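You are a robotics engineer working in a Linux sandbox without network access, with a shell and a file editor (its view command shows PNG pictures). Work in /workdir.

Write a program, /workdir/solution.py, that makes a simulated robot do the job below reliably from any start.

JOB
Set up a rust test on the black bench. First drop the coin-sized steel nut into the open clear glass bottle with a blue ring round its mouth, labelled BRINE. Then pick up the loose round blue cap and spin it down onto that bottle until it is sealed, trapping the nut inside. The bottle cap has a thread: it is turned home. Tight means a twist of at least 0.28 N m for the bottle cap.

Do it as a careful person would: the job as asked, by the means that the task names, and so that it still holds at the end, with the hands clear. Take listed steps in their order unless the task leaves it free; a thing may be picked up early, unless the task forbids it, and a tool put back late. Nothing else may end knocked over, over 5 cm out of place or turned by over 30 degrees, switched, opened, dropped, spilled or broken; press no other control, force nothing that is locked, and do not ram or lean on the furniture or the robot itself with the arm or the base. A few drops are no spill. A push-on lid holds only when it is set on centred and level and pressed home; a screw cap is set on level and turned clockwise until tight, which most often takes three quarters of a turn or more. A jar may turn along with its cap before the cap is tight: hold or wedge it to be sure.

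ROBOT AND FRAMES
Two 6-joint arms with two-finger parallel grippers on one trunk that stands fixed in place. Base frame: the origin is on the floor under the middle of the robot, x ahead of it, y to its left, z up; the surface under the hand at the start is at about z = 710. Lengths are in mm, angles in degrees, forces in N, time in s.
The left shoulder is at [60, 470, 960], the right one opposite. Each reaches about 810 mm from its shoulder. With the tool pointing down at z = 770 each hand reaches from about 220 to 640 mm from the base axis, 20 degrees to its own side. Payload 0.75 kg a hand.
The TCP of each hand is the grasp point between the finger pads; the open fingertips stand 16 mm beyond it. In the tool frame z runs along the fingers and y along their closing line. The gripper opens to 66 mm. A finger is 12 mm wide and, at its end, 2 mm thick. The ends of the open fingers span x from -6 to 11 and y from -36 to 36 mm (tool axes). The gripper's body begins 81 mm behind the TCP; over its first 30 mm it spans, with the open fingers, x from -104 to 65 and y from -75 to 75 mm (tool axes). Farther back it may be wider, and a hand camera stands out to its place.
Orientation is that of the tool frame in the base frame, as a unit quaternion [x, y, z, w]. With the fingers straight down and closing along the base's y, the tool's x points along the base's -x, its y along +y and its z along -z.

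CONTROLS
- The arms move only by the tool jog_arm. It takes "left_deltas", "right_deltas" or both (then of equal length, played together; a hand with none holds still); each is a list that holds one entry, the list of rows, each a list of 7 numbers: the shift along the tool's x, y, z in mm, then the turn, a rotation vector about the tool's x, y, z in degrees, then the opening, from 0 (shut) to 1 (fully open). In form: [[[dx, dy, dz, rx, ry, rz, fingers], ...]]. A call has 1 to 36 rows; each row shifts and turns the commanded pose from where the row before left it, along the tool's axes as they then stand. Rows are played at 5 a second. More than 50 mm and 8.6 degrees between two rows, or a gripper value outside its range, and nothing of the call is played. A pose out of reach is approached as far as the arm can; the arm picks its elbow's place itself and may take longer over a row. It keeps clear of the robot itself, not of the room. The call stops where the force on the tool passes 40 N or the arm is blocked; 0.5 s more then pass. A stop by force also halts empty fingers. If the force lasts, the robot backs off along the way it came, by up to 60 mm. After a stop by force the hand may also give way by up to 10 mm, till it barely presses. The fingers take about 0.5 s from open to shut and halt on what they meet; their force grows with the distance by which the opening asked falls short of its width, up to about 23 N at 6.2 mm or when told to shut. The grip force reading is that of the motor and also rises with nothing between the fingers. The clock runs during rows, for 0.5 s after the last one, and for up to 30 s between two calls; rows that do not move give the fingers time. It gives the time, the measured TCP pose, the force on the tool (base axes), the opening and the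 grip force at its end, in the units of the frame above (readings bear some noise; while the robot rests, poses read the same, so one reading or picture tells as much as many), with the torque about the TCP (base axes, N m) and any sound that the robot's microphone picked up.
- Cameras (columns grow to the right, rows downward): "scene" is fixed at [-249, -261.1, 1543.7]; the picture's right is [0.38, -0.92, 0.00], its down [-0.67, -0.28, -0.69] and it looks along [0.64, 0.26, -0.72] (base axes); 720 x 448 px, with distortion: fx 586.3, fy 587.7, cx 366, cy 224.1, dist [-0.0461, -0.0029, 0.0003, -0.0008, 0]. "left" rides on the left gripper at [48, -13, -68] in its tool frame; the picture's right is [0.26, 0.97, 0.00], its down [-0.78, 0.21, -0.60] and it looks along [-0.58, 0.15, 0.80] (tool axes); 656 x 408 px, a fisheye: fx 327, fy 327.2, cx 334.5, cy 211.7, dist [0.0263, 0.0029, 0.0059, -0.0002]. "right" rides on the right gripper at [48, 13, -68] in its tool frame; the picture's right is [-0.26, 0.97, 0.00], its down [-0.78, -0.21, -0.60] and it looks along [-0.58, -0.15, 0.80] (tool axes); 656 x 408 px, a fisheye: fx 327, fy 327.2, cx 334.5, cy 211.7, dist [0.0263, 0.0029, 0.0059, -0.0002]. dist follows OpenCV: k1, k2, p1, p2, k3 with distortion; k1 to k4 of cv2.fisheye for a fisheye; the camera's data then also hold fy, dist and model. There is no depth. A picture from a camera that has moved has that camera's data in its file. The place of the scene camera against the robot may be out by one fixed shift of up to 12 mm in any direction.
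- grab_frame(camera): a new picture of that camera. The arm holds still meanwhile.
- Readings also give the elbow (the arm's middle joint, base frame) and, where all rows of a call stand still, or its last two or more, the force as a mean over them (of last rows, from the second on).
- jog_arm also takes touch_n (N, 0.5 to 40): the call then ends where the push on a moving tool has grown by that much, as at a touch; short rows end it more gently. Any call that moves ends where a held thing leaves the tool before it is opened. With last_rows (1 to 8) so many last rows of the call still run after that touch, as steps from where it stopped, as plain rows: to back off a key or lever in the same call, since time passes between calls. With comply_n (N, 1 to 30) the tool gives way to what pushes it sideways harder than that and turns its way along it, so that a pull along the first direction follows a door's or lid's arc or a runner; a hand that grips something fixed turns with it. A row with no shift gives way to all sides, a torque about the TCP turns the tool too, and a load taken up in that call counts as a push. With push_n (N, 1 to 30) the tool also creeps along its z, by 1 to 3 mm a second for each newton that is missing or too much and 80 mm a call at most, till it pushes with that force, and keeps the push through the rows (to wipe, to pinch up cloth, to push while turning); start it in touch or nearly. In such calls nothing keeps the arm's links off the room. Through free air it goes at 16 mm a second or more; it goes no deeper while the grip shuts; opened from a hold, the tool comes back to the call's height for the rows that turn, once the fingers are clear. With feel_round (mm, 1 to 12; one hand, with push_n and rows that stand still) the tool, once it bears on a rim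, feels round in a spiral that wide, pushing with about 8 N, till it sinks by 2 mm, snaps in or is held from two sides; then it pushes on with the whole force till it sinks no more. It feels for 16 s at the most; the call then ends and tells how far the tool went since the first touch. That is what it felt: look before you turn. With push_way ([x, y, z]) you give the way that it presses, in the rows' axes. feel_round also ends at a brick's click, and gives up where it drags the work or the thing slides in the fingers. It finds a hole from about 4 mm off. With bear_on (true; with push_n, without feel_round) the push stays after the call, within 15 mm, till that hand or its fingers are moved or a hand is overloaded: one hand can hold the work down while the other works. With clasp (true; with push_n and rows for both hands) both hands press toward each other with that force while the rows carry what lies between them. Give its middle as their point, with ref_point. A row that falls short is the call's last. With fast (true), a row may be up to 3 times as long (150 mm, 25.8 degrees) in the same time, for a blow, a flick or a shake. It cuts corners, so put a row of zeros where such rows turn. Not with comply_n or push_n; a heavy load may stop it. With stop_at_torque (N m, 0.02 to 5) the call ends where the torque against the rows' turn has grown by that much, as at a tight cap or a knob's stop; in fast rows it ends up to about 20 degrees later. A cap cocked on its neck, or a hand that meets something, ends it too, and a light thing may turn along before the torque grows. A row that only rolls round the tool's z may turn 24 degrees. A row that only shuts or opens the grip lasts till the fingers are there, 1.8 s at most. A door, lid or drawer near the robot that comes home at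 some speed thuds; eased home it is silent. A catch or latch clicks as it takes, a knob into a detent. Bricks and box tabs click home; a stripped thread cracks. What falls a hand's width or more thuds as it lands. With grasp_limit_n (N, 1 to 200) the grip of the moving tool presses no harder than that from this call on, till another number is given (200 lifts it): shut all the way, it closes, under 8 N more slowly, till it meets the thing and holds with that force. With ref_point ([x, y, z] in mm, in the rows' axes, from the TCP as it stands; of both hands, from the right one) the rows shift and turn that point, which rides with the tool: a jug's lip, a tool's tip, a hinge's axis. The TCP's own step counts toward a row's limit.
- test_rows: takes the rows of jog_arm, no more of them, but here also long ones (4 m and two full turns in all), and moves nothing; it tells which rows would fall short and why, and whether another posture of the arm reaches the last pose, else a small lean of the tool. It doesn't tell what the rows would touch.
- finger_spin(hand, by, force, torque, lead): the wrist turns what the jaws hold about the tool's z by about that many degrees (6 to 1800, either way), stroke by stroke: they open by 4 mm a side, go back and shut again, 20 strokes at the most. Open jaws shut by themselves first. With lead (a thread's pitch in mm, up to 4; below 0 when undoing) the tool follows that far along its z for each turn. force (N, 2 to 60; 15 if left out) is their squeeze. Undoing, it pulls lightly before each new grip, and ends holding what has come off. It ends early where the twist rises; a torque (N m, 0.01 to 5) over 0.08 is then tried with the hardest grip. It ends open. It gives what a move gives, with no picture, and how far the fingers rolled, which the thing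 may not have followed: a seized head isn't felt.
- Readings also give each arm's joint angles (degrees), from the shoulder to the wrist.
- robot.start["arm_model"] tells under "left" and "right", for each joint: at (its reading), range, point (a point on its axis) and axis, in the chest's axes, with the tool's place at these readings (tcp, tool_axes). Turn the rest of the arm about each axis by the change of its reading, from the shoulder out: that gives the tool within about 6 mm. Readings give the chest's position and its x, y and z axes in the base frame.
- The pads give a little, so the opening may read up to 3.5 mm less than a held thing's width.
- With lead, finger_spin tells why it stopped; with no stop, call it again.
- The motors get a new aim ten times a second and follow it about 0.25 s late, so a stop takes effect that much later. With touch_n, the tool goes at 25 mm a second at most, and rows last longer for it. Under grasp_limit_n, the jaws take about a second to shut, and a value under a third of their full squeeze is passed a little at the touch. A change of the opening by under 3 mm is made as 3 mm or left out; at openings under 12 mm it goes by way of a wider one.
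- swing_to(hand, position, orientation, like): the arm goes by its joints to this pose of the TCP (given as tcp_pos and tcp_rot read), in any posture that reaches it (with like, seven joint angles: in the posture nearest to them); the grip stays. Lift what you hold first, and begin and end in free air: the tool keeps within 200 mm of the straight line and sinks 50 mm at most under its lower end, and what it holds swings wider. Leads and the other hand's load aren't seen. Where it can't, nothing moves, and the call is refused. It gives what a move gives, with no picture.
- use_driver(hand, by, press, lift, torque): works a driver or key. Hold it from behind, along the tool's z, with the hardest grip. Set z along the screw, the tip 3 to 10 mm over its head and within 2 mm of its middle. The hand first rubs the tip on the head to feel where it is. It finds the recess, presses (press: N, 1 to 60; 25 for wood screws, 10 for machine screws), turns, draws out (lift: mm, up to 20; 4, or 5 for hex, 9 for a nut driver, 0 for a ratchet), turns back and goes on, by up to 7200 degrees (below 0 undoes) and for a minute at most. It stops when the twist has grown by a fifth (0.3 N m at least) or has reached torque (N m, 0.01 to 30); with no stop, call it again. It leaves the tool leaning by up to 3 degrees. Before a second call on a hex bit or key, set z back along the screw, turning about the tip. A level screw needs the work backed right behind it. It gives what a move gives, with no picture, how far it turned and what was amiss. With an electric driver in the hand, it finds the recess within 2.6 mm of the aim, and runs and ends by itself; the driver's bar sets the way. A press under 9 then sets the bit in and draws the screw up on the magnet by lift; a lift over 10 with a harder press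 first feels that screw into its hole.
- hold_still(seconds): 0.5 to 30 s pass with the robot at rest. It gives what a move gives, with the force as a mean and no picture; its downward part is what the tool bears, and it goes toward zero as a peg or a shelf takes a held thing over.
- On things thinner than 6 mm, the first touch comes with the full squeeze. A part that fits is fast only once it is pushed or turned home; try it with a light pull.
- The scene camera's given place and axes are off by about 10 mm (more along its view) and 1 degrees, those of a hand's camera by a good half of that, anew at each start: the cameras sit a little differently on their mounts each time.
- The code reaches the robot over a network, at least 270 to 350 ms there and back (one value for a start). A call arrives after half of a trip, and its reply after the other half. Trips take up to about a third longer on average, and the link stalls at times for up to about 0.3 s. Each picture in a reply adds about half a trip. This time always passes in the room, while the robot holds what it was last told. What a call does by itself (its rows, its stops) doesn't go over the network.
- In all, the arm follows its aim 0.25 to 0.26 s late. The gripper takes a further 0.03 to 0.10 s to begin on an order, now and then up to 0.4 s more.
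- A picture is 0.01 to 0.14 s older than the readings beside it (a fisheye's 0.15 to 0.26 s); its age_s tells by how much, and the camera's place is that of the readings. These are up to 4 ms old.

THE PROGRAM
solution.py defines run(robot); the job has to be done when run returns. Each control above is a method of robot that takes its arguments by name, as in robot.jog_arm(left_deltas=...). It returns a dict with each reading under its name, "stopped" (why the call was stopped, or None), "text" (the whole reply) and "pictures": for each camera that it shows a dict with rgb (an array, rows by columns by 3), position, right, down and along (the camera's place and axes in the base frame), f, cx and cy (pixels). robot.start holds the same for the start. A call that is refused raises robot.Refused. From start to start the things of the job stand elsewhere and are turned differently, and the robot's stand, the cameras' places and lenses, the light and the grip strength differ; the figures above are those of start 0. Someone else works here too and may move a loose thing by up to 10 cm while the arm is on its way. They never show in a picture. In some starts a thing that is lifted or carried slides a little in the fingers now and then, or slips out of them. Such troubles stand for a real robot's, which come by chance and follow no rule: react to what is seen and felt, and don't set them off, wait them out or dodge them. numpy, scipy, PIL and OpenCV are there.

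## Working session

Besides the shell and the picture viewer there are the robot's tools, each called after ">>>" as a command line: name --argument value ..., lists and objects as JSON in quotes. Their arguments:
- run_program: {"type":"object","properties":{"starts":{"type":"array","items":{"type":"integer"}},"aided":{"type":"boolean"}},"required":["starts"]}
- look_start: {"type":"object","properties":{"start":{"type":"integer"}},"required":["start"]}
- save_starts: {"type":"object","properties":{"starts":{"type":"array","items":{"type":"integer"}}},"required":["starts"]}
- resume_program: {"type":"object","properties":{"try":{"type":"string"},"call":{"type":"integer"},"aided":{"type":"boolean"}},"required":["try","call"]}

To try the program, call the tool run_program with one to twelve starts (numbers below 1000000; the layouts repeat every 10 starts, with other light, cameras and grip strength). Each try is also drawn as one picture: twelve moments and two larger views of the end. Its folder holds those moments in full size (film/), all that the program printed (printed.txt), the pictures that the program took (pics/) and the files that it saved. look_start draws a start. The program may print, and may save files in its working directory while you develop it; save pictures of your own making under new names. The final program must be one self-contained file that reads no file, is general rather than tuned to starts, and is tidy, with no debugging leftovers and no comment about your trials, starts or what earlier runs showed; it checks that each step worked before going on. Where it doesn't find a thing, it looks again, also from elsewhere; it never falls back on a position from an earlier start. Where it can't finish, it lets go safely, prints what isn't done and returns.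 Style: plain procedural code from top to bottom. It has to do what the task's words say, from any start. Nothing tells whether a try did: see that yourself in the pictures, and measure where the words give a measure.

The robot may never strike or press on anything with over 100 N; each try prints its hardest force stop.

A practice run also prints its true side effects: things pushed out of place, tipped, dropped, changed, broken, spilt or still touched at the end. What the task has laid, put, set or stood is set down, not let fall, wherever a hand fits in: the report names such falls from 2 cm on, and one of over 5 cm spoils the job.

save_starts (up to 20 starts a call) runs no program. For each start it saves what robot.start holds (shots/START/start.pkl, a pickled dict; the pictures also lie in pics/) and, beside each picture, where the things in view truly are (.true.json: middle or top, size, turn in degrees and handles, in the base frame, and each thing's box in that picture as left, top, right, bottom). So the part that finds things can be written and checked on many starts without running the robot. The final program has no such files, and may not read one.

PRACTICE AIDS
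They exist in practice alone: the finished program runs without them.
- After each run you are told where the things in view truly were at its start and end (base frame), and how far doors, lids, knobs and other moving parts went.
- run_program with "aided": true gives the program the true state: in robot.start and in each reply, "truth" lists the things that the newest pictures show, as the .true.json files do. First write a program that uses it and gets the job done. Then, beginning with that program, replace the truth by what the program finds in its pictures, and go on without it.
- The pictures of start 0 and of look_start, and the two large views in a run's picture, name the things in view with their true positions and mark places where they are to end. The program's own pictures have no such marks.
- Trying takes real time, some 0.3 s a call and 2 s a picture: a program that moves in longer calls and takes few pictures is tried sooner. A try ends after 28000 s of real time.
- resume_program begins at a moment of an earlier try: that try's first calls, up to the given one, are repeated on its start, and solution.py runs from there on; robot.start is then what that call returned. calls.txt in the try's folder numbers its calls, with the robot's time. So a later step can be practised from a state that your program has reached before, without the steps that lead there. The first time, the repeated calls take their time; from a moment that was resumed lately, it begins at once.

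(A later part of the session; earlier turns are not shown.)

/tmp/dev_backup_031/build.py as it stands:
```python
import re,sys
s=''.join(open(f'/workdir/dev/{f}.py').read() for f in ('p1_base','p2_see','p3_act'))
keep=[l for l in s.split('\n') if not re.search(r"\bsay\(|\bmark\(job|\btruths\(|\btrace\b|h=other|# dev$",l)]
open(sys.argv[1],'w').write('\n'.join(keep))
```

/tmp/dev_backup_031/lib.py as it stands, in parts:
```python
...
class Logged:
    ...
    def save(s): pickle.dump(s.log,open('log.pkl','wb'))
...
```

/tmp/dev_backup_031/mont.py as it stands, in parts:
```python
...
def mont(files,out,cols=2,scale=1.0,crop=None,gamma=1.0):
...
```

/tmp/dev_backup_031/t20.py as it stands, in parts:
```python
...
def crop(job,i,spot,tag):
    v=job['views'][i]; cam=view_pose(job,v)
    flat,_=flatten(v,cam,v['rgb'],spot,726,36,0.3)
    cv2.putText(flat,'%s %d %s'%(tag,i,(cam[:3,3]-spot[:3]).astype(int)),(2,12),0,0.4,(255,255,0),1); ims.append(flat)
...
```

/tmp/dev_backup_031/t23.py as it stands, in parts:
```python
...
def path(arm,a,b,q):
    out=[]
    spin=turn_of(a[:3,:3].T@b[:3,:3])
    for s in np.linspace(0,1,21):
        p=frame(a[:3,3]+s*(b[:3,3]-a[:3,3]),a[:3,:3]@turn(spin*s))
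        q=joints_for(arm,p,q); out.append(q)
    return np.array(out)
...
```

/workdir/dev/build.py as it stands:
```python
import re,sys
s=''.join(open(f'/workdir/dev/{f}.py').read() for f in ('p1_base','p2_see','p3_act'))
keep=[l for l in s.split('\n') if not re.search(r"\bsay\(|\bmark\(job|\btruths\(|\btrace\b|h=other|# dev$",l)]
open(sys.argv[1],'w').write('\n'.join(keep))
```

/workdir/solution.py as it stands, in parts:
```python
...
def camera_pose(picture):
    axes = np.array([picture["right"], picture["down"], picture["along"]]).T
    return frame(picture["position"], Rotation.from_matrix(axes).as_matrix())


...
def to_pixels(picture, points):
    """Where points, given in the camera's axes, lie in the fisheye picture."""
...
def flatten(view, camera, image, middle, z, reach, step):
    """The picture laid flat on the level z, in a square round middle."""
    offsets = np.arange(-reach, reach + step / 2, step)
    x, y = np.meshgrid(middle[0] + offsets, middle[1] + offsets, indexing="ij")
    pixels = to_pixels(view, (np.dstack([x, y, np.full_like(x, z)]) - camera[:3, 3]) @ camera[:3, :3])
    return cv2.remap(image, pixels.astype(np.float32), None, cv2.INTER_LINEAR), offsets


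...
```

```bash
cd /workdir && ls runs | tail -12 && ls runs/032_start100 && ls runs/032_start100/pics | head -100 | tr '\n' ' ' && echo && head -20 runs/032_start100/calls.txt && cat dev/mont.py && python3 dev/build.py /tmp/final.py && cmp /tmp/final.py solution.py && echo same
```

```text
031_start35
031_start44
032_start100
032_start101
032_start102
032_start103
032_start104
032_start105
032_start106
032_start107
032_start108
032_start109
calls.txt
film
film.png
pics
printed.txt
solution.py
000_left.json 000_left.png 000_right.json 000_right.png 000_scene.json 000_scene.png 007_left.json 007_left.png 011_left.json 011_left.png 015_left.json 015_left.png 020_left.json 020_left.png 024_left.json 024_left.png 028_left.json 028_left.png 032_left.json 032_left.png 036_left.json 036_left.png 040_left.json 040_left.png 044_left.json 044_left.png 048_left.json 048_left.png 053_left.json 053_left.png 058_right.json 058_right.png 062_right.json 062_right.png 066_right.json 066_right.png 071_right.json 071_right.png 077_right.json 077_right.png 081_right.json 081_right.png 087_right.json 087_right.png 092_right.json 092_right.png 095_right.json 095_right.png 099_right.json 099_right.png 104_right.json 104_right.png 107_right.json 107_right.png 114_right.json 114_right.png 120_right.json 120_right.png 125_right.json 125_right.png 132_right.json 132_right.png 137_right.json 137_right.png 144_right.json 144_right.png 147_right.json 147_right.png 156_right.json 156_right.png 166_right.json 166_right.png 172_right.json 172_right.png 179_right.json 179_right.png 184_right.json 184_right.png 189_right.json 189_right.png 197_right.json 197_right.png 208_right.json 208_right.png 211_right.json 211_right.png 219_right.json 219_right.png 227_right.json 227_right.png 249_right.json 249_right.png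 261_right.json 261_right.png 266_right.json 266_right.png 270_right.json 270_right.png 278_right.json 278_right.png 
1 6.2 s jog_arm
2 9.6 s jog_arm
3 12.0 s jog_arm
4 13.5 s hold_still
5 13.9 s grab_frame
6 19.6 s jog_arm
7 21.0 s hold_still
8 21.4 s grab_frame
9 27.1 s jog_arm
10 28.6 s hold_still
11 28.9 s grab_frame
12 33.4 s jog_arm
13 34.8 s hold_still
14 36.3 s hold_still
15 36.8 s grab_frame
16 41.0 s jog_arm
17 42.5 s hold_still
18 42.9 s grab_frame
19 46.8 s jog_arm
20 48.3 s hold_still
import sys
from PIL import Image, ImageDraw
def mont(files,out,cols=2,scale=1.0,crop=None,gamma=1.0):
    ims=[Image.open(f).convert('RGB') for f in files]
    if crop: ims=[i.crop(crop) for i in ims]
    if gamma!=1: ims=[i.point(lambda v:255*(v/255)**gamma) for i in ims]
    ims=[i.resize((int(i.width*scale),int(i.height*scale)),Image.LANCZOS) for i in ims]
    w=max(i.width for i in ims);h=max(i.height for i in ims)
    W=Image.new('RGB',(w*cols,h*((len(ims)+cols-1)//cols)))
    for k,(i,f) in enumerate(zip(ims,files)):
        ImageDraw.Draw(i).text((3,3),f.replace('runs/','').replace('/pics','')[-34:],fill=(255,255,0))
        W.paste(i,((k%cols)*w,(k//cols)*h))
    W.save(out)
if __name__=='__main__':
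    mont(sys.argv[3:],'/workdir/pics/m0.png',int(sys.argv[1]),float(sys.argv[2]))
same
```

View /workdir/runs/032_start104/film.png

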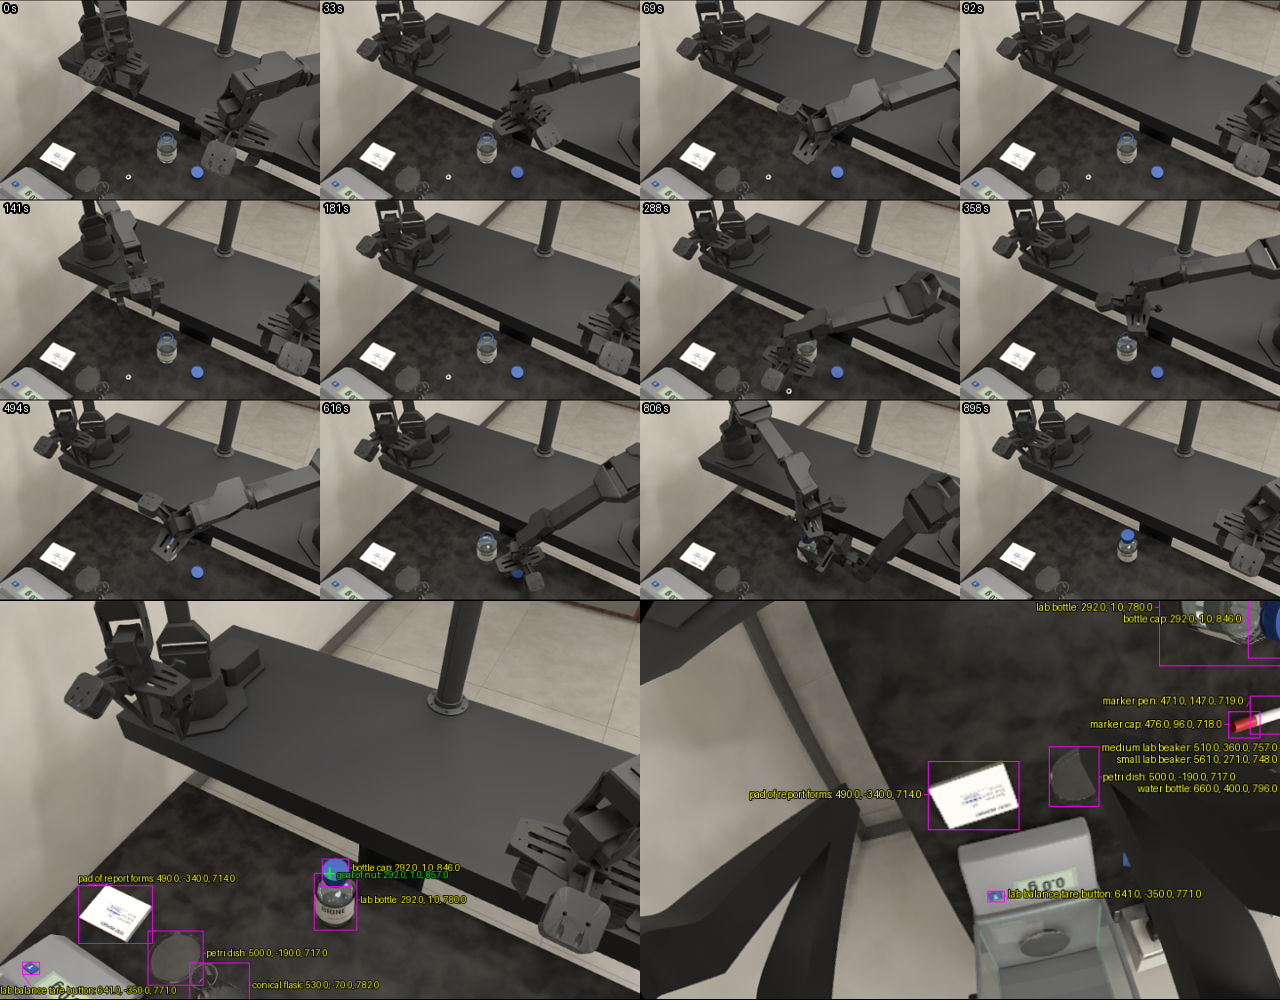

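```bash
cd /workdir && cat runs/032_start100/pics/156_right.json; echo; for s in 100 101 102 103 104 105 106 107 108 109; do echo -n "$s: "; ls runs/032_start$s/pics | grep png | tail -n +28 | sed 's/.png//' | tr '\n' ' '; echo; done; ls runs/032_start100/film; sed -n 140,160p runs/032_start100/calls.txt
```

```text
{"position": [226.8, -294.5, 797.8], "right": [0.3809, 0.9244, -0.0204], "down": [0.7476, -0.2949, 0.5952], "along": [0.5441, -0.2419, -0.8034], "f": 327.0, "cx": 334.5, "cy": 211.7, "fy": 327.2, "dist": [0.0263, 0.0029, 0.0059, -0.0002], "model": "fisheye", "age_s": 0.226}
100: 114_right 120_right 125_right 132_right 137_right 144_right 147_right 156_right 166_right 172_right 179_right 184_right 189_right 197_right 208_right 211_right 219_right 227_right 249_right 261_right 266_right 270_right 278_right 324_left 327_left 
101: 114_right 119_right 122_right 135_right 144_right 148_right 156_right 162_left 165_left 170_left 187_left 190_left 204_left 210_left 239_left 250_left 254_left 257_left 263_left 311_left 
102: 119_right 124_right 128_right 139_right 150_right 154_right 164_right 170_right 175_right 184_right 199_right 202_right 211_right 220_right 246_right 257_right 263_right 266_right 272_right 328_left 331_left 
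103: 115_right 120_right 124_right 140_right 157_right 163_right 173_right 180_left 187_left 190_left 196_left 200_left 210_left 218_left 253_left 264_left 268_left 272_left 278_left 321_left 
104: 123_right 131_right 135_right 148_left 152_left 159_left 175_left 184_left 189_left 198_left 203_left 217_left 221_left 228_left 233_left 237_right 241_right 250_right 255_left 258_left 265_left 268_left 272_left 277_left 284_left 288_left 291_left 295_right 298_right 304_left 308_left 312_left 323_left 326_left 333_left 346_left 372_left 382_right 386_right 389_right 397_right 447_left 
105: 115_right 121_right 125_right 145_right 156_right 167_right 175_right 182_left 186_left 189_left 198_left 202_left 220_left 235_left 265_left 278_right 284_right 288_right 294_right 317_right 343_right 374_left 
106: 118_right 124_right 128_right 135_right 146_right 168_right 181_right 187_left 191_left 195_left 199_left 202_left 211_left 225_left 255_left 270_left 299_left 306_left 342_left 351_left 355_left 358_left 367_left 391_left 414_left 452_left 
107: 127_right 132_right 136_right 147_right 155_right 160_right 164_right 171_right 176_right 192_right 205_right 213_right 220_right 226_right 232_right 240_right 247_right 250_right 258_right 275_right 303_right 314_right 320_right 324_right 330_right 380_left 
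108: 121_right 126_right 129_right 145_right 162_right 172_right 180_right 186_left 190_left 197_left 209_left 212_left 221_left 230_left 266_left 276_left 283_left 288_left 294_left 348_left 
109: 107_right 113_right 116_right 126_right 137_right 147_right 155_right 162_left 167_left 171_left 176_left 180_left 188_left 194_left 226_left 237_right 242_right 245_right 251_right 300_left 
00_0s.png
01_27s.png
02_52s.png
03_74s.png
04_105s.png
05_136s.png
06_208s.png
07_260s.png
08_332s.png
09_411s.png
10_508s.png
11_628s.png
140 311.0 s grab_frame
141 313.9 s jog_arm
142 316.4 s jog_arm
143 318.7 s jog_arm
144 320.7 s jog_arm
145 323.2 s jog_arm
146 324.7 s hold_still
147 325.1 s grab_frame
148 331.9 s jog_arm
149 333.7 s jog_arm
150 335.2 s hold_still
151 335.6 s grab_frame
152 340.0 s jog_arm
153 341.5 s jog_arm
154 343.0 s jog_arm
155 344.5 s hold_still
156 344.8 s grab_frame
157 347.9 s jog_arm
158 349.3 s jog_arm
159 350.8 s hold_still
160 352.3 s hold_still
```

```bash
cd /workdir && cat > dev/t30.py <<'EOF'
import sys,glob,json,numpy as np
sys.path.insert(0,'/workdir')
import solution as S
from PIL import Image,ImageDraw
B={0:(279,-83),1:(257,-18),2:(323,-117),3:(414,62),4:(291,-2),5:(430,-10),6:(432,16),7:(352,-87),8:(340,6),9:(398,-75)}
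tiles=[]
for d in sys.argv[1:]:
    s=int(d.split('start')[1]); b=np.array(B[s%10],float)
    fs=sorted(glob.glob(d+'/pics/*.png'))[27:]
    cand=[]
    for f in fs:
        j=json.load(open(f[:-4]+'.json'))
        p=np.array(j['position'])
        if 945<p[2]<1000 and np.linalg.norm(p[:2]-b)<135: cand.append((f,j))
    # the look after the last low one over the bottle with the nut
    best=None
    for f,j in cand:
        im=np.array(Image.open(f).convert('RGB'))
        pose=S.camera_pose(j)
        px=S.to_pixels(j,(np.r_[b,725]-pose[:3,3])@pose[:3,:3])
        import cv2
        sc=0
        for dz in (722,):
            flat,_=S.flatten(j,pose,im.min(2).astype(np.float32),b,dz,60,0.4)
            away=np.hypot(*np.meshgrid(*[np.arange(-12,12.1,0.4)]*2))
            sc=max(sc,cv2.matchTemplate(flat,((away<8.7)&(away>4.3)).astype(np.float32),cv2.TM_CCOEFF_NORMED).max())
        if best is None or sc>best[0]: best=(sc,f,px)
    sc,f,px=best
    x,y=px.round().astype(int)
    t=Image.open(f).convert('RGB').crop((x-80,y-80,x+80,y+80)).resize((320,320),Image.LANCZOS).point(lambda v:255*(v/255)**0.75)
    ImageDraw.Draw(t).text((3,3),'%d %s %.2f'%(s,f.split('/')[-1],sc),fill=(255,255,0))
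    tiles.append(t)
W=Image.new('RGB',(320*4,320*((len(tiles)+3)//4)))
for k,t in enumerate(tiles): W.paste(t,(k%4*320,k//4*320))
W.save('/workdir/pics/m_nut.png')
EOF
python3 dev/t30.py runs/032_start10* && python3 - <<'EOF'
import sys,glob
sys.path.insert(0,'/workdir/dev')
from mont import mont
fs=[sorted(glob.glob('/workdir/runs/032_start%d/film/*.png'%s))[-1] for s in range(100,110)]
from PIL import Image
print(Image.open(fs[0]).size)
mont(fs,'/workdir/pics/m_end.png',3,0.75)
EOF
```

```text
(640, 400)
```

View /workdir/pics/m_nut.png

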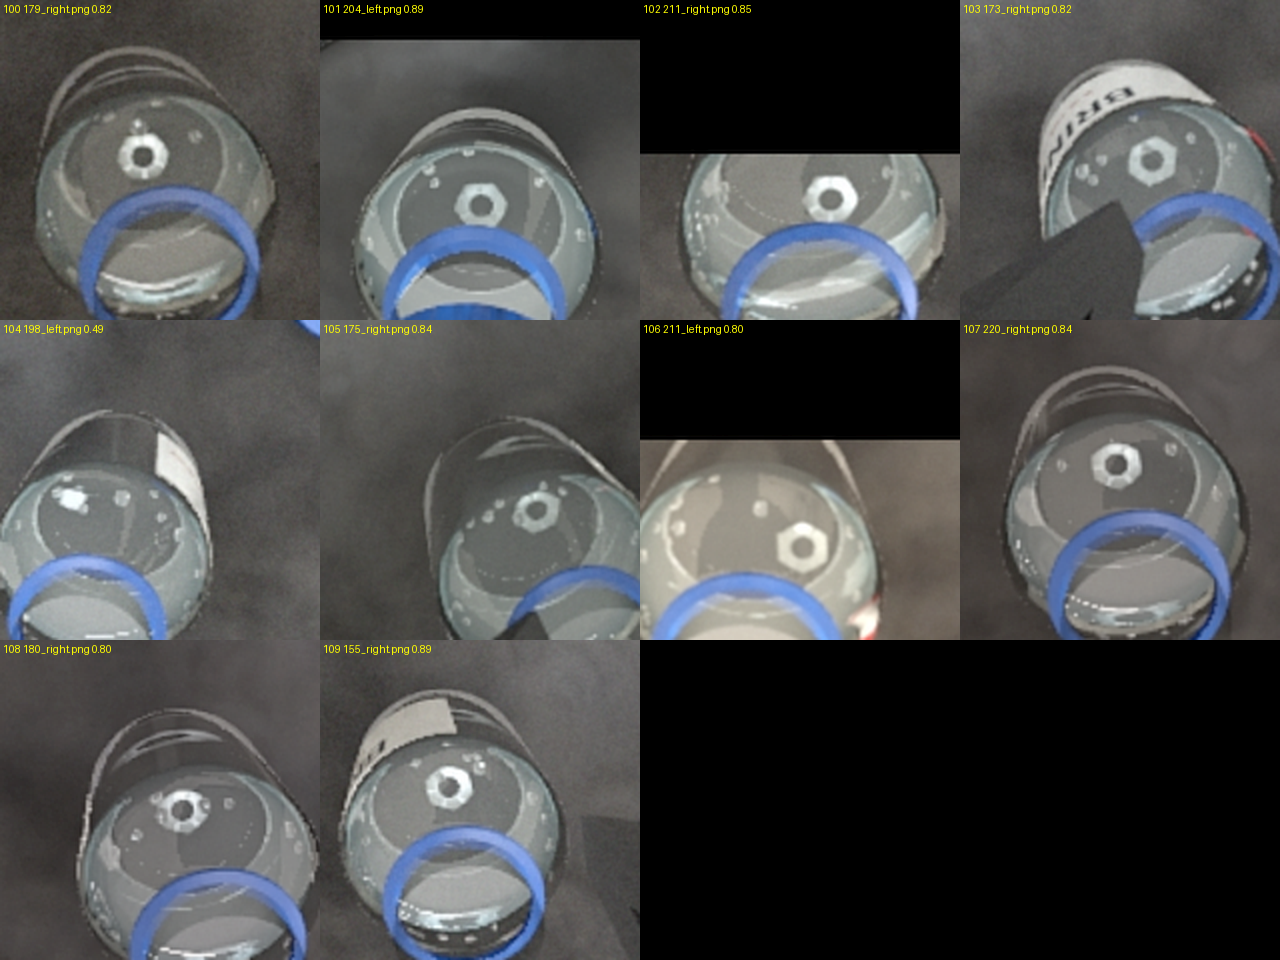

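View /workdir/pics/m_end.png

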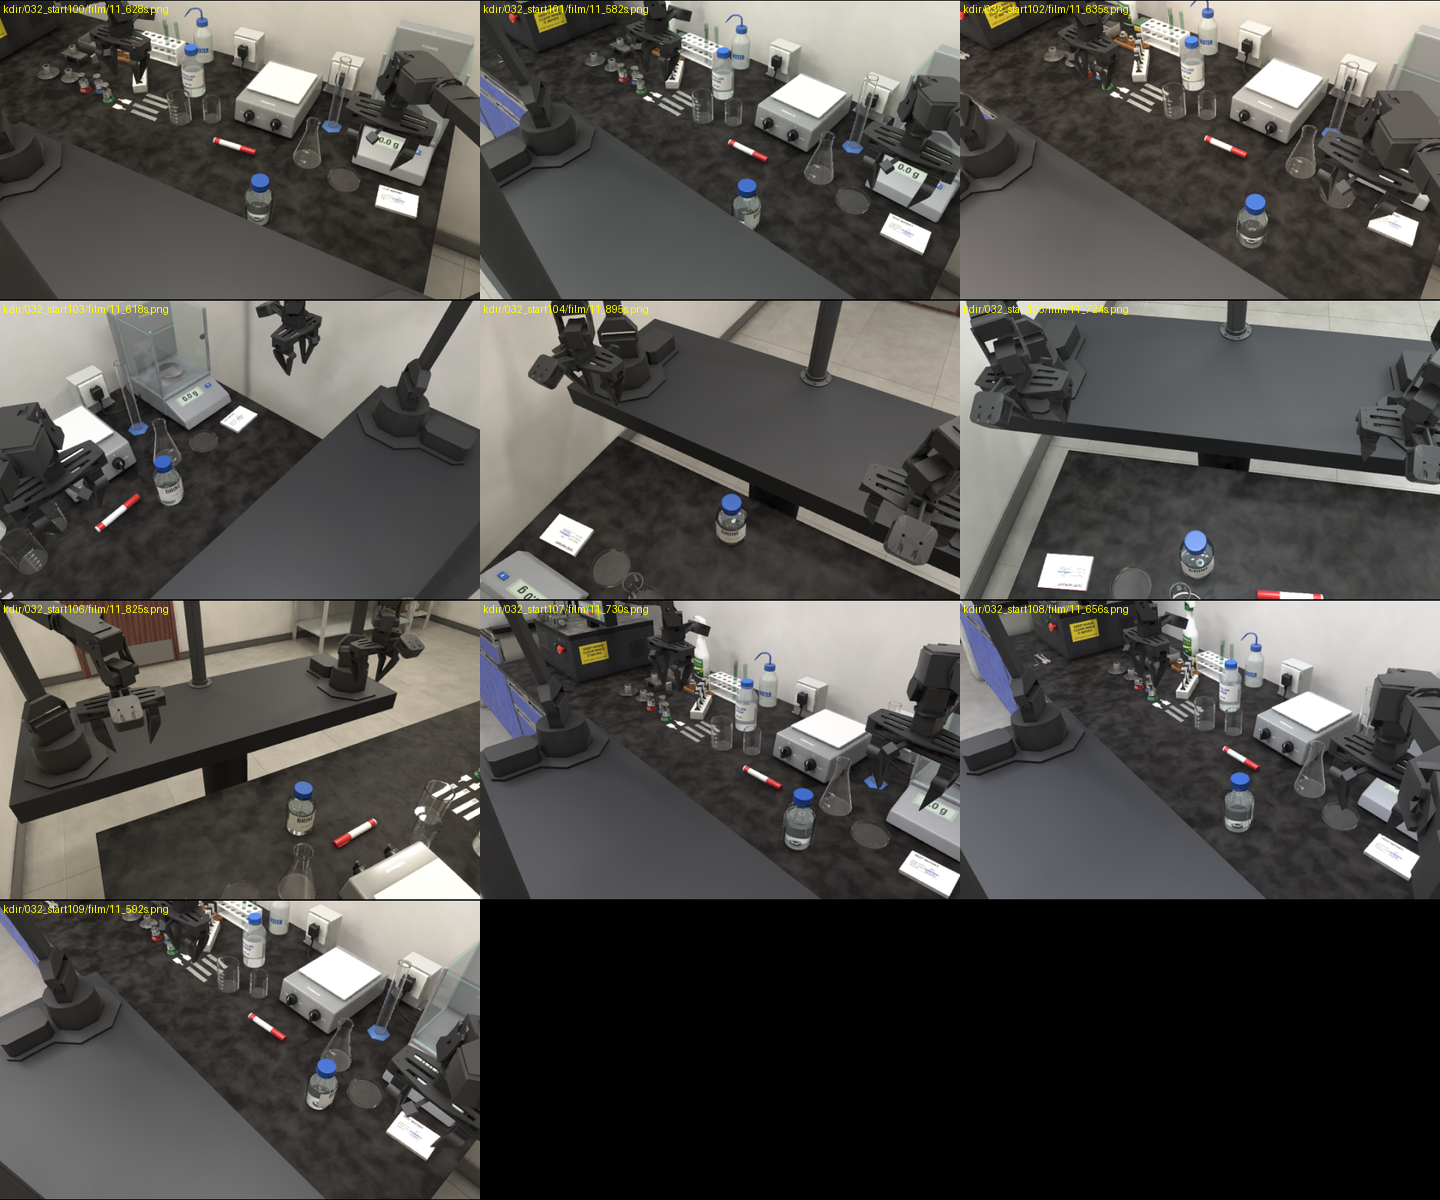

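```bash
cd /workdir && python3 - <<'EOF'
import sys,glob
sys.path.insert(0,'/workdir/dev')
from mont import mont
def P(s,l): return ['runs/032_start%d/pics/%s.png'%(s,x) for x in l.split()]
mont(P(104,'123_right 131_right 135_right 159_left 175_left 184_left 189_left 198_left 203_left'),'/workdir/pics/m_104.png',3,0.8,gamma=0.8)
mont(P(106,'211_left 225_left 255_left 270_left 299_left 306_left 342_left 391_left 414_left'),'/workdir/pics/m_106.png',3,0.7,gamma=0.8)
mont(P(107,'127_right 132_right 136_right 147_right 155_right 160_right 164_right 171_right 176_right 192_right 205_right 213_right'),'/workdir/pics/m_107.png',4,0.55,gamma=0.8)
EOF
```

```text
(no output)
```

View /workdir/pics/m_104.png

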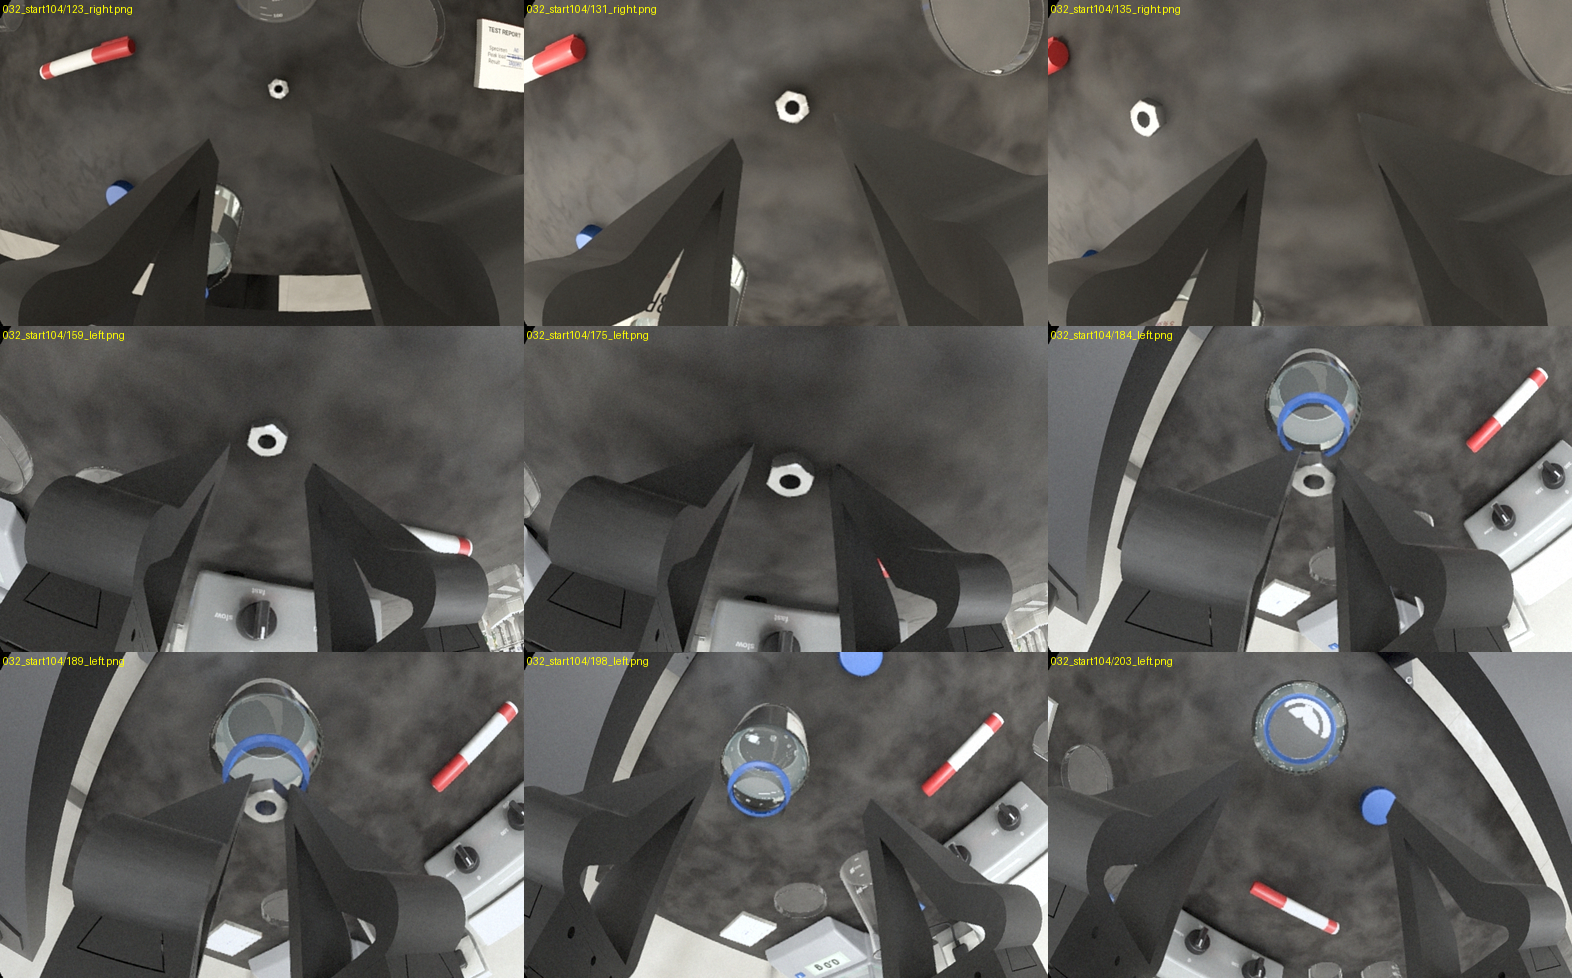

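View /workdir/pics/m_106.png

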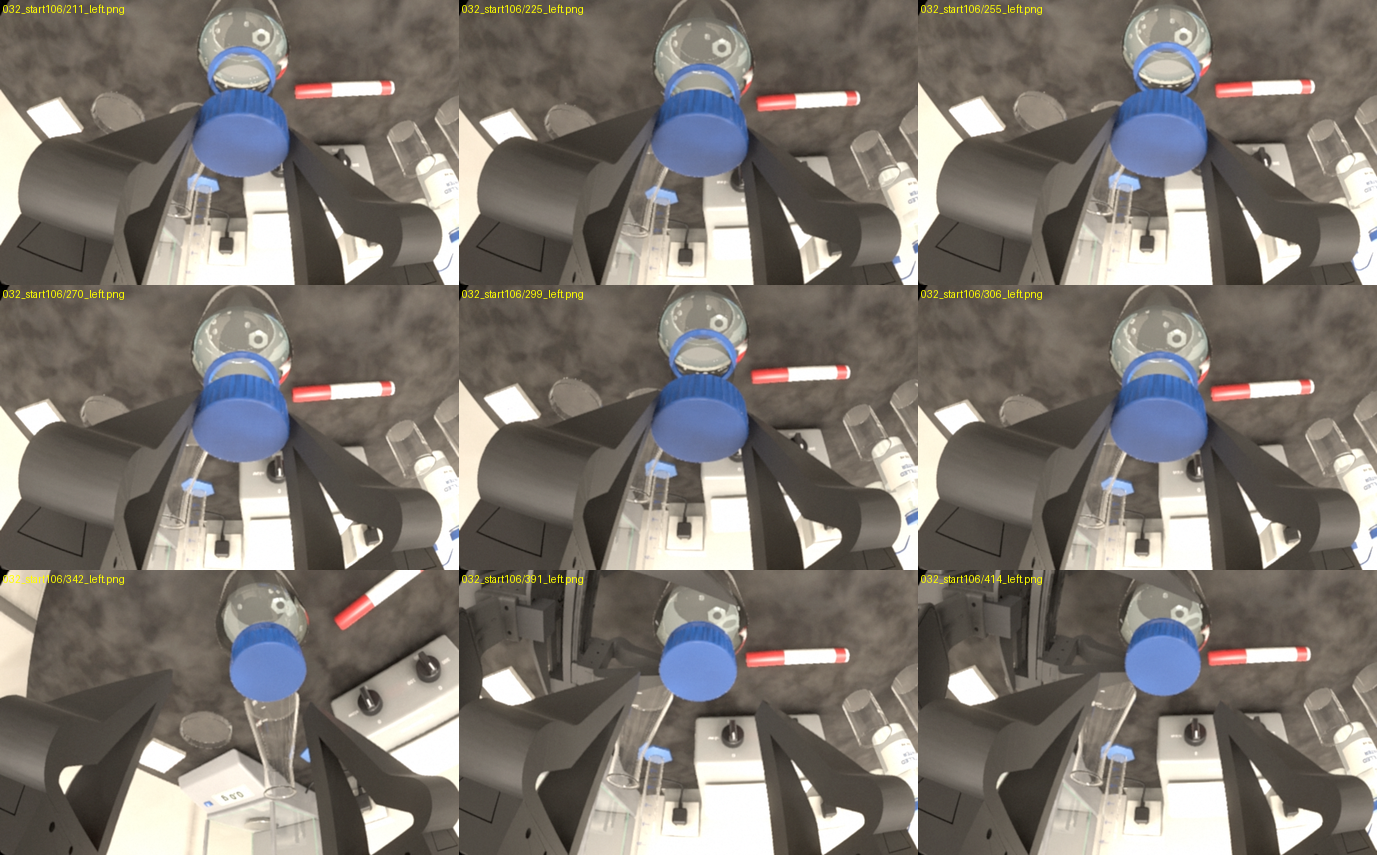

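View /workdir/pics/m_107.png

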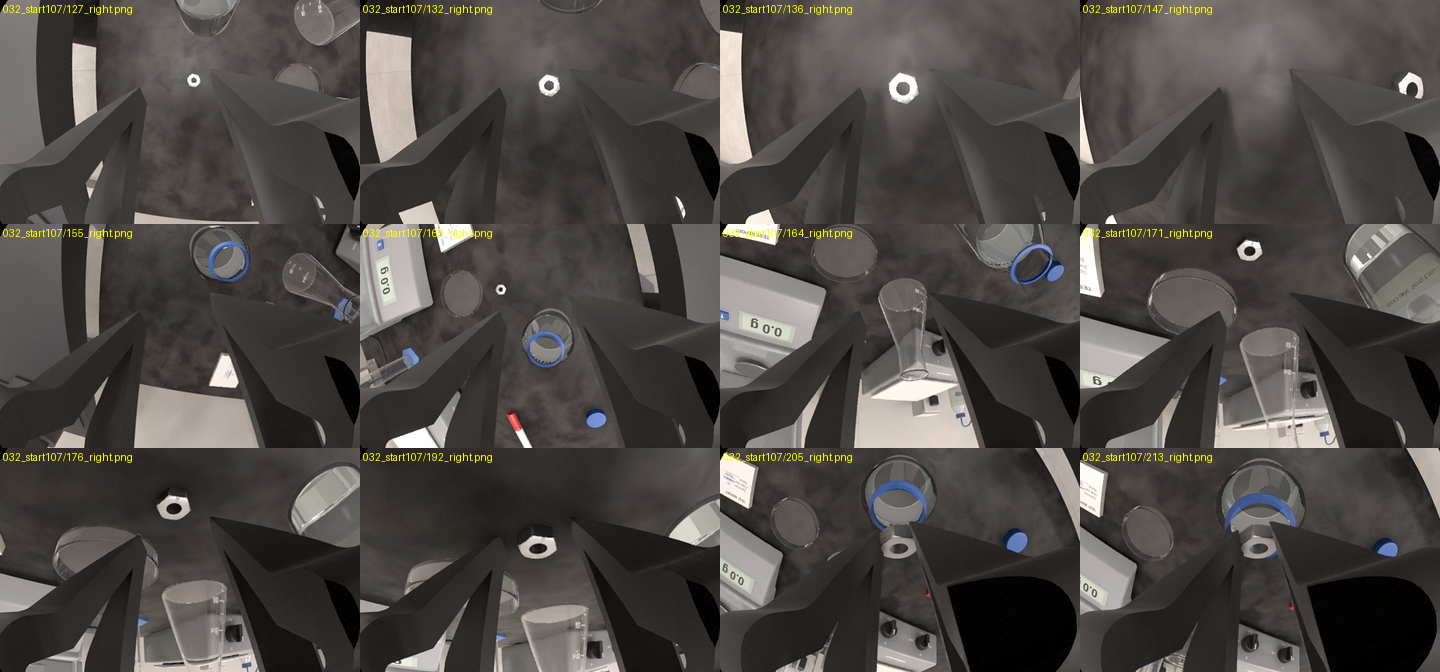

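```bash
cd /workdir && cp solution.py /tmp/final_032.py && cp solution.py dev/final_032.py && python3 - <<'EOF'
import sys,glob,json,numpy as np
sys.path.insert(0,'/workdir')
import solution as S
from PIL import Image,ImageDraw
b=np.array([291.,-2]); tiles=[]
for n in '184_left 189_left 198_left 217_left 323_left 326_left 333_left 346_left 372_left 382_right 397_right 447_left'.split():
    f='runs/032_start104/pics/%s.png'%n; j=json.load(open(f[:-4]+'.json')); pose=S.camera_pose(j)
    x,y=S.to_pixels(j,(np.r_[b,725]-pose[:3,3])@pose[:3,:3]).round().astype(int)
    t=Image.open(f).convert('RGB').crop((x-65,y-55,x+65,y+75)).resize((330,330),Image.LANCZOS)
    ImageDraw.Draw(t).text((3,3),n,fill=(255,255,0)); tiles.append(t)
W=Image.new('RGB',(330*4,330*3))
for k,t in enumerate(tiles): W.paste(t,(k%4*330,k//4*330))
W.save('pics/m0.png')
EOF
cat dev/dev_solution.py; cat dev/devtools.py; cat dev/shownotes.py; cat dev/lg.py
```

```text
exec(open('/workdir/dev/head.py').read())
def run(robot):
    logged_run(robot)
import pickle, os, time, numpy as np
np.set_printoptions(suppress=True,linewidth=200,precision=2)
class Logged:
    def __init__(s,robot):
        s.r=robot; s.start=robot.start; s.Refused=robot.Refused; s.log=[('start',{},robot.start)]
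    def __getattr__(s,n):
        f=getattr(s.r,n)
        def g(**k):
            o=f(**k); s.log.append((n,k,o)); return o
        return g
    def save(s): pickle.dump(s.log,open('log.pkl','wb'))
    def truth(s):
        T={}
        for n,k,o in s.log:
            for t in o.get('truth',[]) or []: T[t['name']]=t
        return T
def say(*a):
    with open('notes.txt','a') as f: print(*a,file=f)
def dump(job,name='job.pkl'):
    pickle.dump({k:v for k,v in job.items() if k!='robot'},open(name,'wb'))
def mark(job,name):
    n=len(job['robot'].log)-1
    say('MARK',name,'call',n); dump(job,f'job_{name}.pkl')
import sys,re
for l in open(sys.argv[1]+'/notes.txt'):
    l=l.rstrip()
    l=re.sub(r'np\.\w+\((-?[\d.]+|inf)\)',lambda m:'%.1f'%float(m.group(1)),l).replace('np.True_','T').replace('np.False_','F')
    l=re.sub(r'(\d\.\d\d)\d+',r'\1',l); l=re.sub(r' +',' ',l)
    if len(sys.argv)>2 and not re.search(sys.argv[2],l): continue
    print(l[:210])
import pickle,sys,numpy as np
L=pickle.load(open(sys.argv[1]+'/log.pkl','rb'))
a,b=int(sys.argv[2]),int(sys.argv[3])
for i,(n,k,o) in list(enumerate(L))[a:b]:
    if n=='grab_frame':
        print(i,'pic',k['camera'],[(t['name'],t['centre'],t['tilt']) for t in o.get('truth',[]) if t['name'] in('nut','bottle cap','lab bottle')]); continue
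    h='left' if 'left_deltas' in k or k.get('hand')=='left' else 'right' if 'right_deltas' in k or k.get('hand')=='right' else h if 'h' in dir() else 'left'
    rows=k.get(h+'_deltas',[[]])[0]
    print(i,n[:4],h[0],len(rows),{a:b for a,b in k.items() if a in('push_n','feel_round')} or '',o['time_s'],o[h+'_tcp_pos'],'F',o[h+'_force'],'w',o[h+'_gripper_width'],'q',np.round(o[h+'_joint angles']).astype(int)[[0,1,3,4,5,6]].tolist(),o['stopped'] or '')
```

View /workdir/pics/m0.png

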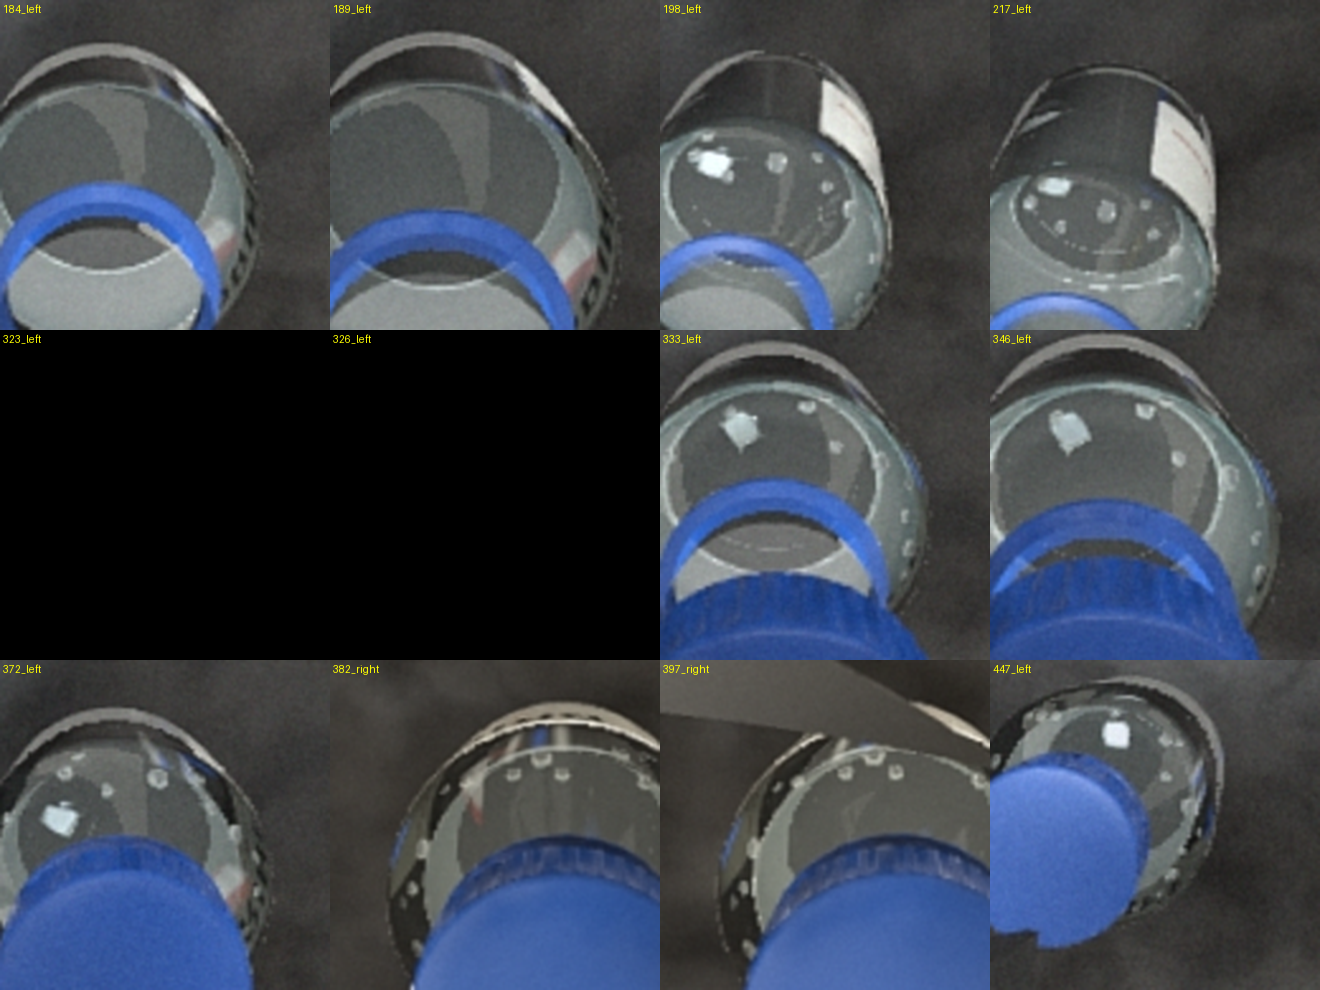

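```bash
cd /workdir && cp dev/dev_solution.py solution.py && cat dev/head.py && cat dev/summ.py
```

```text
import sys; sys.path.insert(0,'/workdir/dev')
from devtools import *
for _f in ('p1_base','p2_see','p3_act'): exec(compile(open(f'/workdir/dev/{_f}.py').read(),_f,'exec'))
def resume(robot,path):
    job=pickle.load(open('/workdir/runs/'+path,'rb')); job['robot']=robot
    for h in HANDS: job[h].setdefault('pressing',0.0)
    call(job,'hold_still',seconds=0.5)
    return job
def begin(robot):
    job={"robot":robot,"reading":robot.start,"views":[],"links":[]}
    for h in HANDS: job[h]=describe_arm(robot.start,h)
    measure_arms(job); find_things(job)
    for h in HANDS: say(h,job[h]['errors'])
    for n in ('nut','cap','bottle'): say(n,job[n])
    mark(job,'cal')
    return job
def truths(job,tag):
    T=job['robot'].truth()
    f=lambda t: t and (t['centre'],t['yaw'],t['tilt'],t['foot_top_z'])
    say('TRUTH',tag,'t=%.0f'%job['reading']['time_s'],*[(n,f(T.get(n))) for n in ('nut','bottle cap','lab bottle')])
def rest(job,stage=0):
    import traceback
    try:
        if stage<1: drop_nut(job); truths(job,'nut'); mark(job,'nut')
        turned=40
        if stage<2: turned=set_cap_on(job); truths(job,'on'); mark(job,'on')
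        say('TWIST',screw_cap_down(job,turned)); truths(job,'tight')
    except (Unfinished,job['robot'].Refused) as e:
        say('FAIL',repr(e),traceback.format_exc()); print('FAIL',repr(e))
    let_go(job); job['robot'].grab_frame(camera='scene'); truths(job,'end'); dump(job,'job_end.pkl')
whole=run
def logged_run(robot):
    robot=Logged(robot)
    try: whole(robot)
    finally:
        robot.grab_frame(camera='scene'); truths(robot.job,'end'); dump(robot.job,'job_end.pkl'); robot.save()
import sys,re
for d in sys.argv[1:]:
    N=open(d+'/notes.txt').read().split('\n'); out=[]
    tw=[]
    for l in N:
        l=re.sub(r'np\.\w+\((-?[\d.]+|inf)\)',lambda m:'%.0f'%float(m.group(1)),l).replace('np.True_','T').replace('np.False_','F')
        w=l.split()
        if not w: continue
        if w[0]=='plan': out.append(w[1]+re.sub(r"[ ']",'',l[l.index('('):]))
        elif l.startswith('turn plan'): out.append('TURN'+re.sub(r"[ ']",'',l[l.index('('):]))
        elif w[0]=='sunken': out.append('sk%.2f'%float(w[1]))
        elif w[0]=='sink': out.append('sink%d:%s'%(l.count('['),l.split()[-1].strip(']')))
        elif w[0]=='turned': tw.append((float(w[3]),-float(w[-2])))
        elif w[0]=='stroke': out.append('S%.0f[%s|h%.2f]'%(float(w[1]),' '.join('%.2f'%t[0] for t in tw[-3:]),tw[-1][1] if tw else 0)); tw=[]
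        elif w[0] in('FAIL','BLOCKED'): out.append(l[:90])
        elif w[0]=='hold': out.append('hw'+w[2])
        elif w[0]=='TRUTH' and w[1]=='end':
            v=re.findall(r'\(\[([^\]]*)\], (-?[\d.]+), (\d+)',l); out.append('END '+' '.join('(%s)t%s'%(a.replace('.0','').replace(' ',''),c) for a,b,c in v))
    print(d.split('/')[-1],' '.join(out))
```

>>> run_program --starts '[106]' --aided true

```text
start 106: the program ran to its end; ended at 698 s after 322 calls; force stops 0; side effects: none; picture: runs/033_start106/film.png
truly, at the start (base frame, mm): nut middle [450.0, -185.0, 714.0], turned 142.0 degrees; lab bottle middle [432.0, 16.0, 780.0], turned 75.0 degrees; bottle cap middle [350.0, 120.0, 718.0], turned -90.0 degrees; marker pen middle [521.0, 147.0, 719.0], turned -176.0 degrees; marker cap middle [526.0, 96.0, 718.0], turned -176.0 degrees
truly, at the end (base frame, mm): lab bottle middle [441.0, 24.0, 780.0], turned 77.0 degrees; bottle cap middle [441.0, 24.0, 846.0], turned 56.0 degrees; medium lab beaker middle [560.0, 360.0, 757.0], turned -80.0 degrees; pad of report forms middle [540.0, -340.0, 714.0], turned -85.0 degrees; marker pen middle [521.0, 147.0, 719.0], turned -176.0 degrees; petri dish middle [550.0, -190.0, 717.0], turned -90.0 degrees; small lab beaker middle [611.0, 271.0, 748.0], turned -120.0 degrees; marker cap middle [526.0, 96.0, 718.0], turned -176.0 degrees; aluminium strip middle [520.0, 504.0, 711.0], turned -90.0 degrees; second strip end middle [551.0, 469.0, 711.0], turned to 0.0 degrees (shut 0.0, open 90.0); stirrer plate heat dial middle [623.0, 145.0, 760.0], turned to 270.0 degrees (shut 270.0, open 0.0); conical flask middle [580.0, -70.0, 782.0], turned -90.0 degrees; third strip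 end middle [588.0, 457.0, 711.0], turned to 0.0 degrees (shut 0.0, open 90.0); aluminium strip middle [551.0, 519.0, 711.0], turned -90.0 degrees
truly, parts that move: second strip end turns from 0 (shut) to 90 (open) degrees: 0 at the start, 0 to 0 on the way, 0 at the end; stirrer plate heat dial turns from 270 (shut) to 0 (open) degrees: 270 at the start, 270 to 270 on the way, 270 at the end; third strip end turns from 0 (shut) to 90 (open) degrees: 0 at the start, 0 to 0 on the way, 0 at the end; stirrer plate stir dial turns from 0 (shut) to 180 (open) degrees: 0 at the start, 0 to 0 on the way, 0 at the end; first strip end turns from 0 (shut) to 90 (open) degrees: 0 at the start, 0 to 0 on the way, 0 at the end; lab balance tare button slides from 0 (shut) to 2 (open) mm: -0 at the start, -0 to -0 on the way, -0 at the end; lab balance side door slides from 0 (shut) to 108 (open) mm: 0 at the start, 0 to 0 on the way, 0 at the end
Done: the nut is in the bottle and the cap is tight, at a twist of 0.56 N m as read.
```

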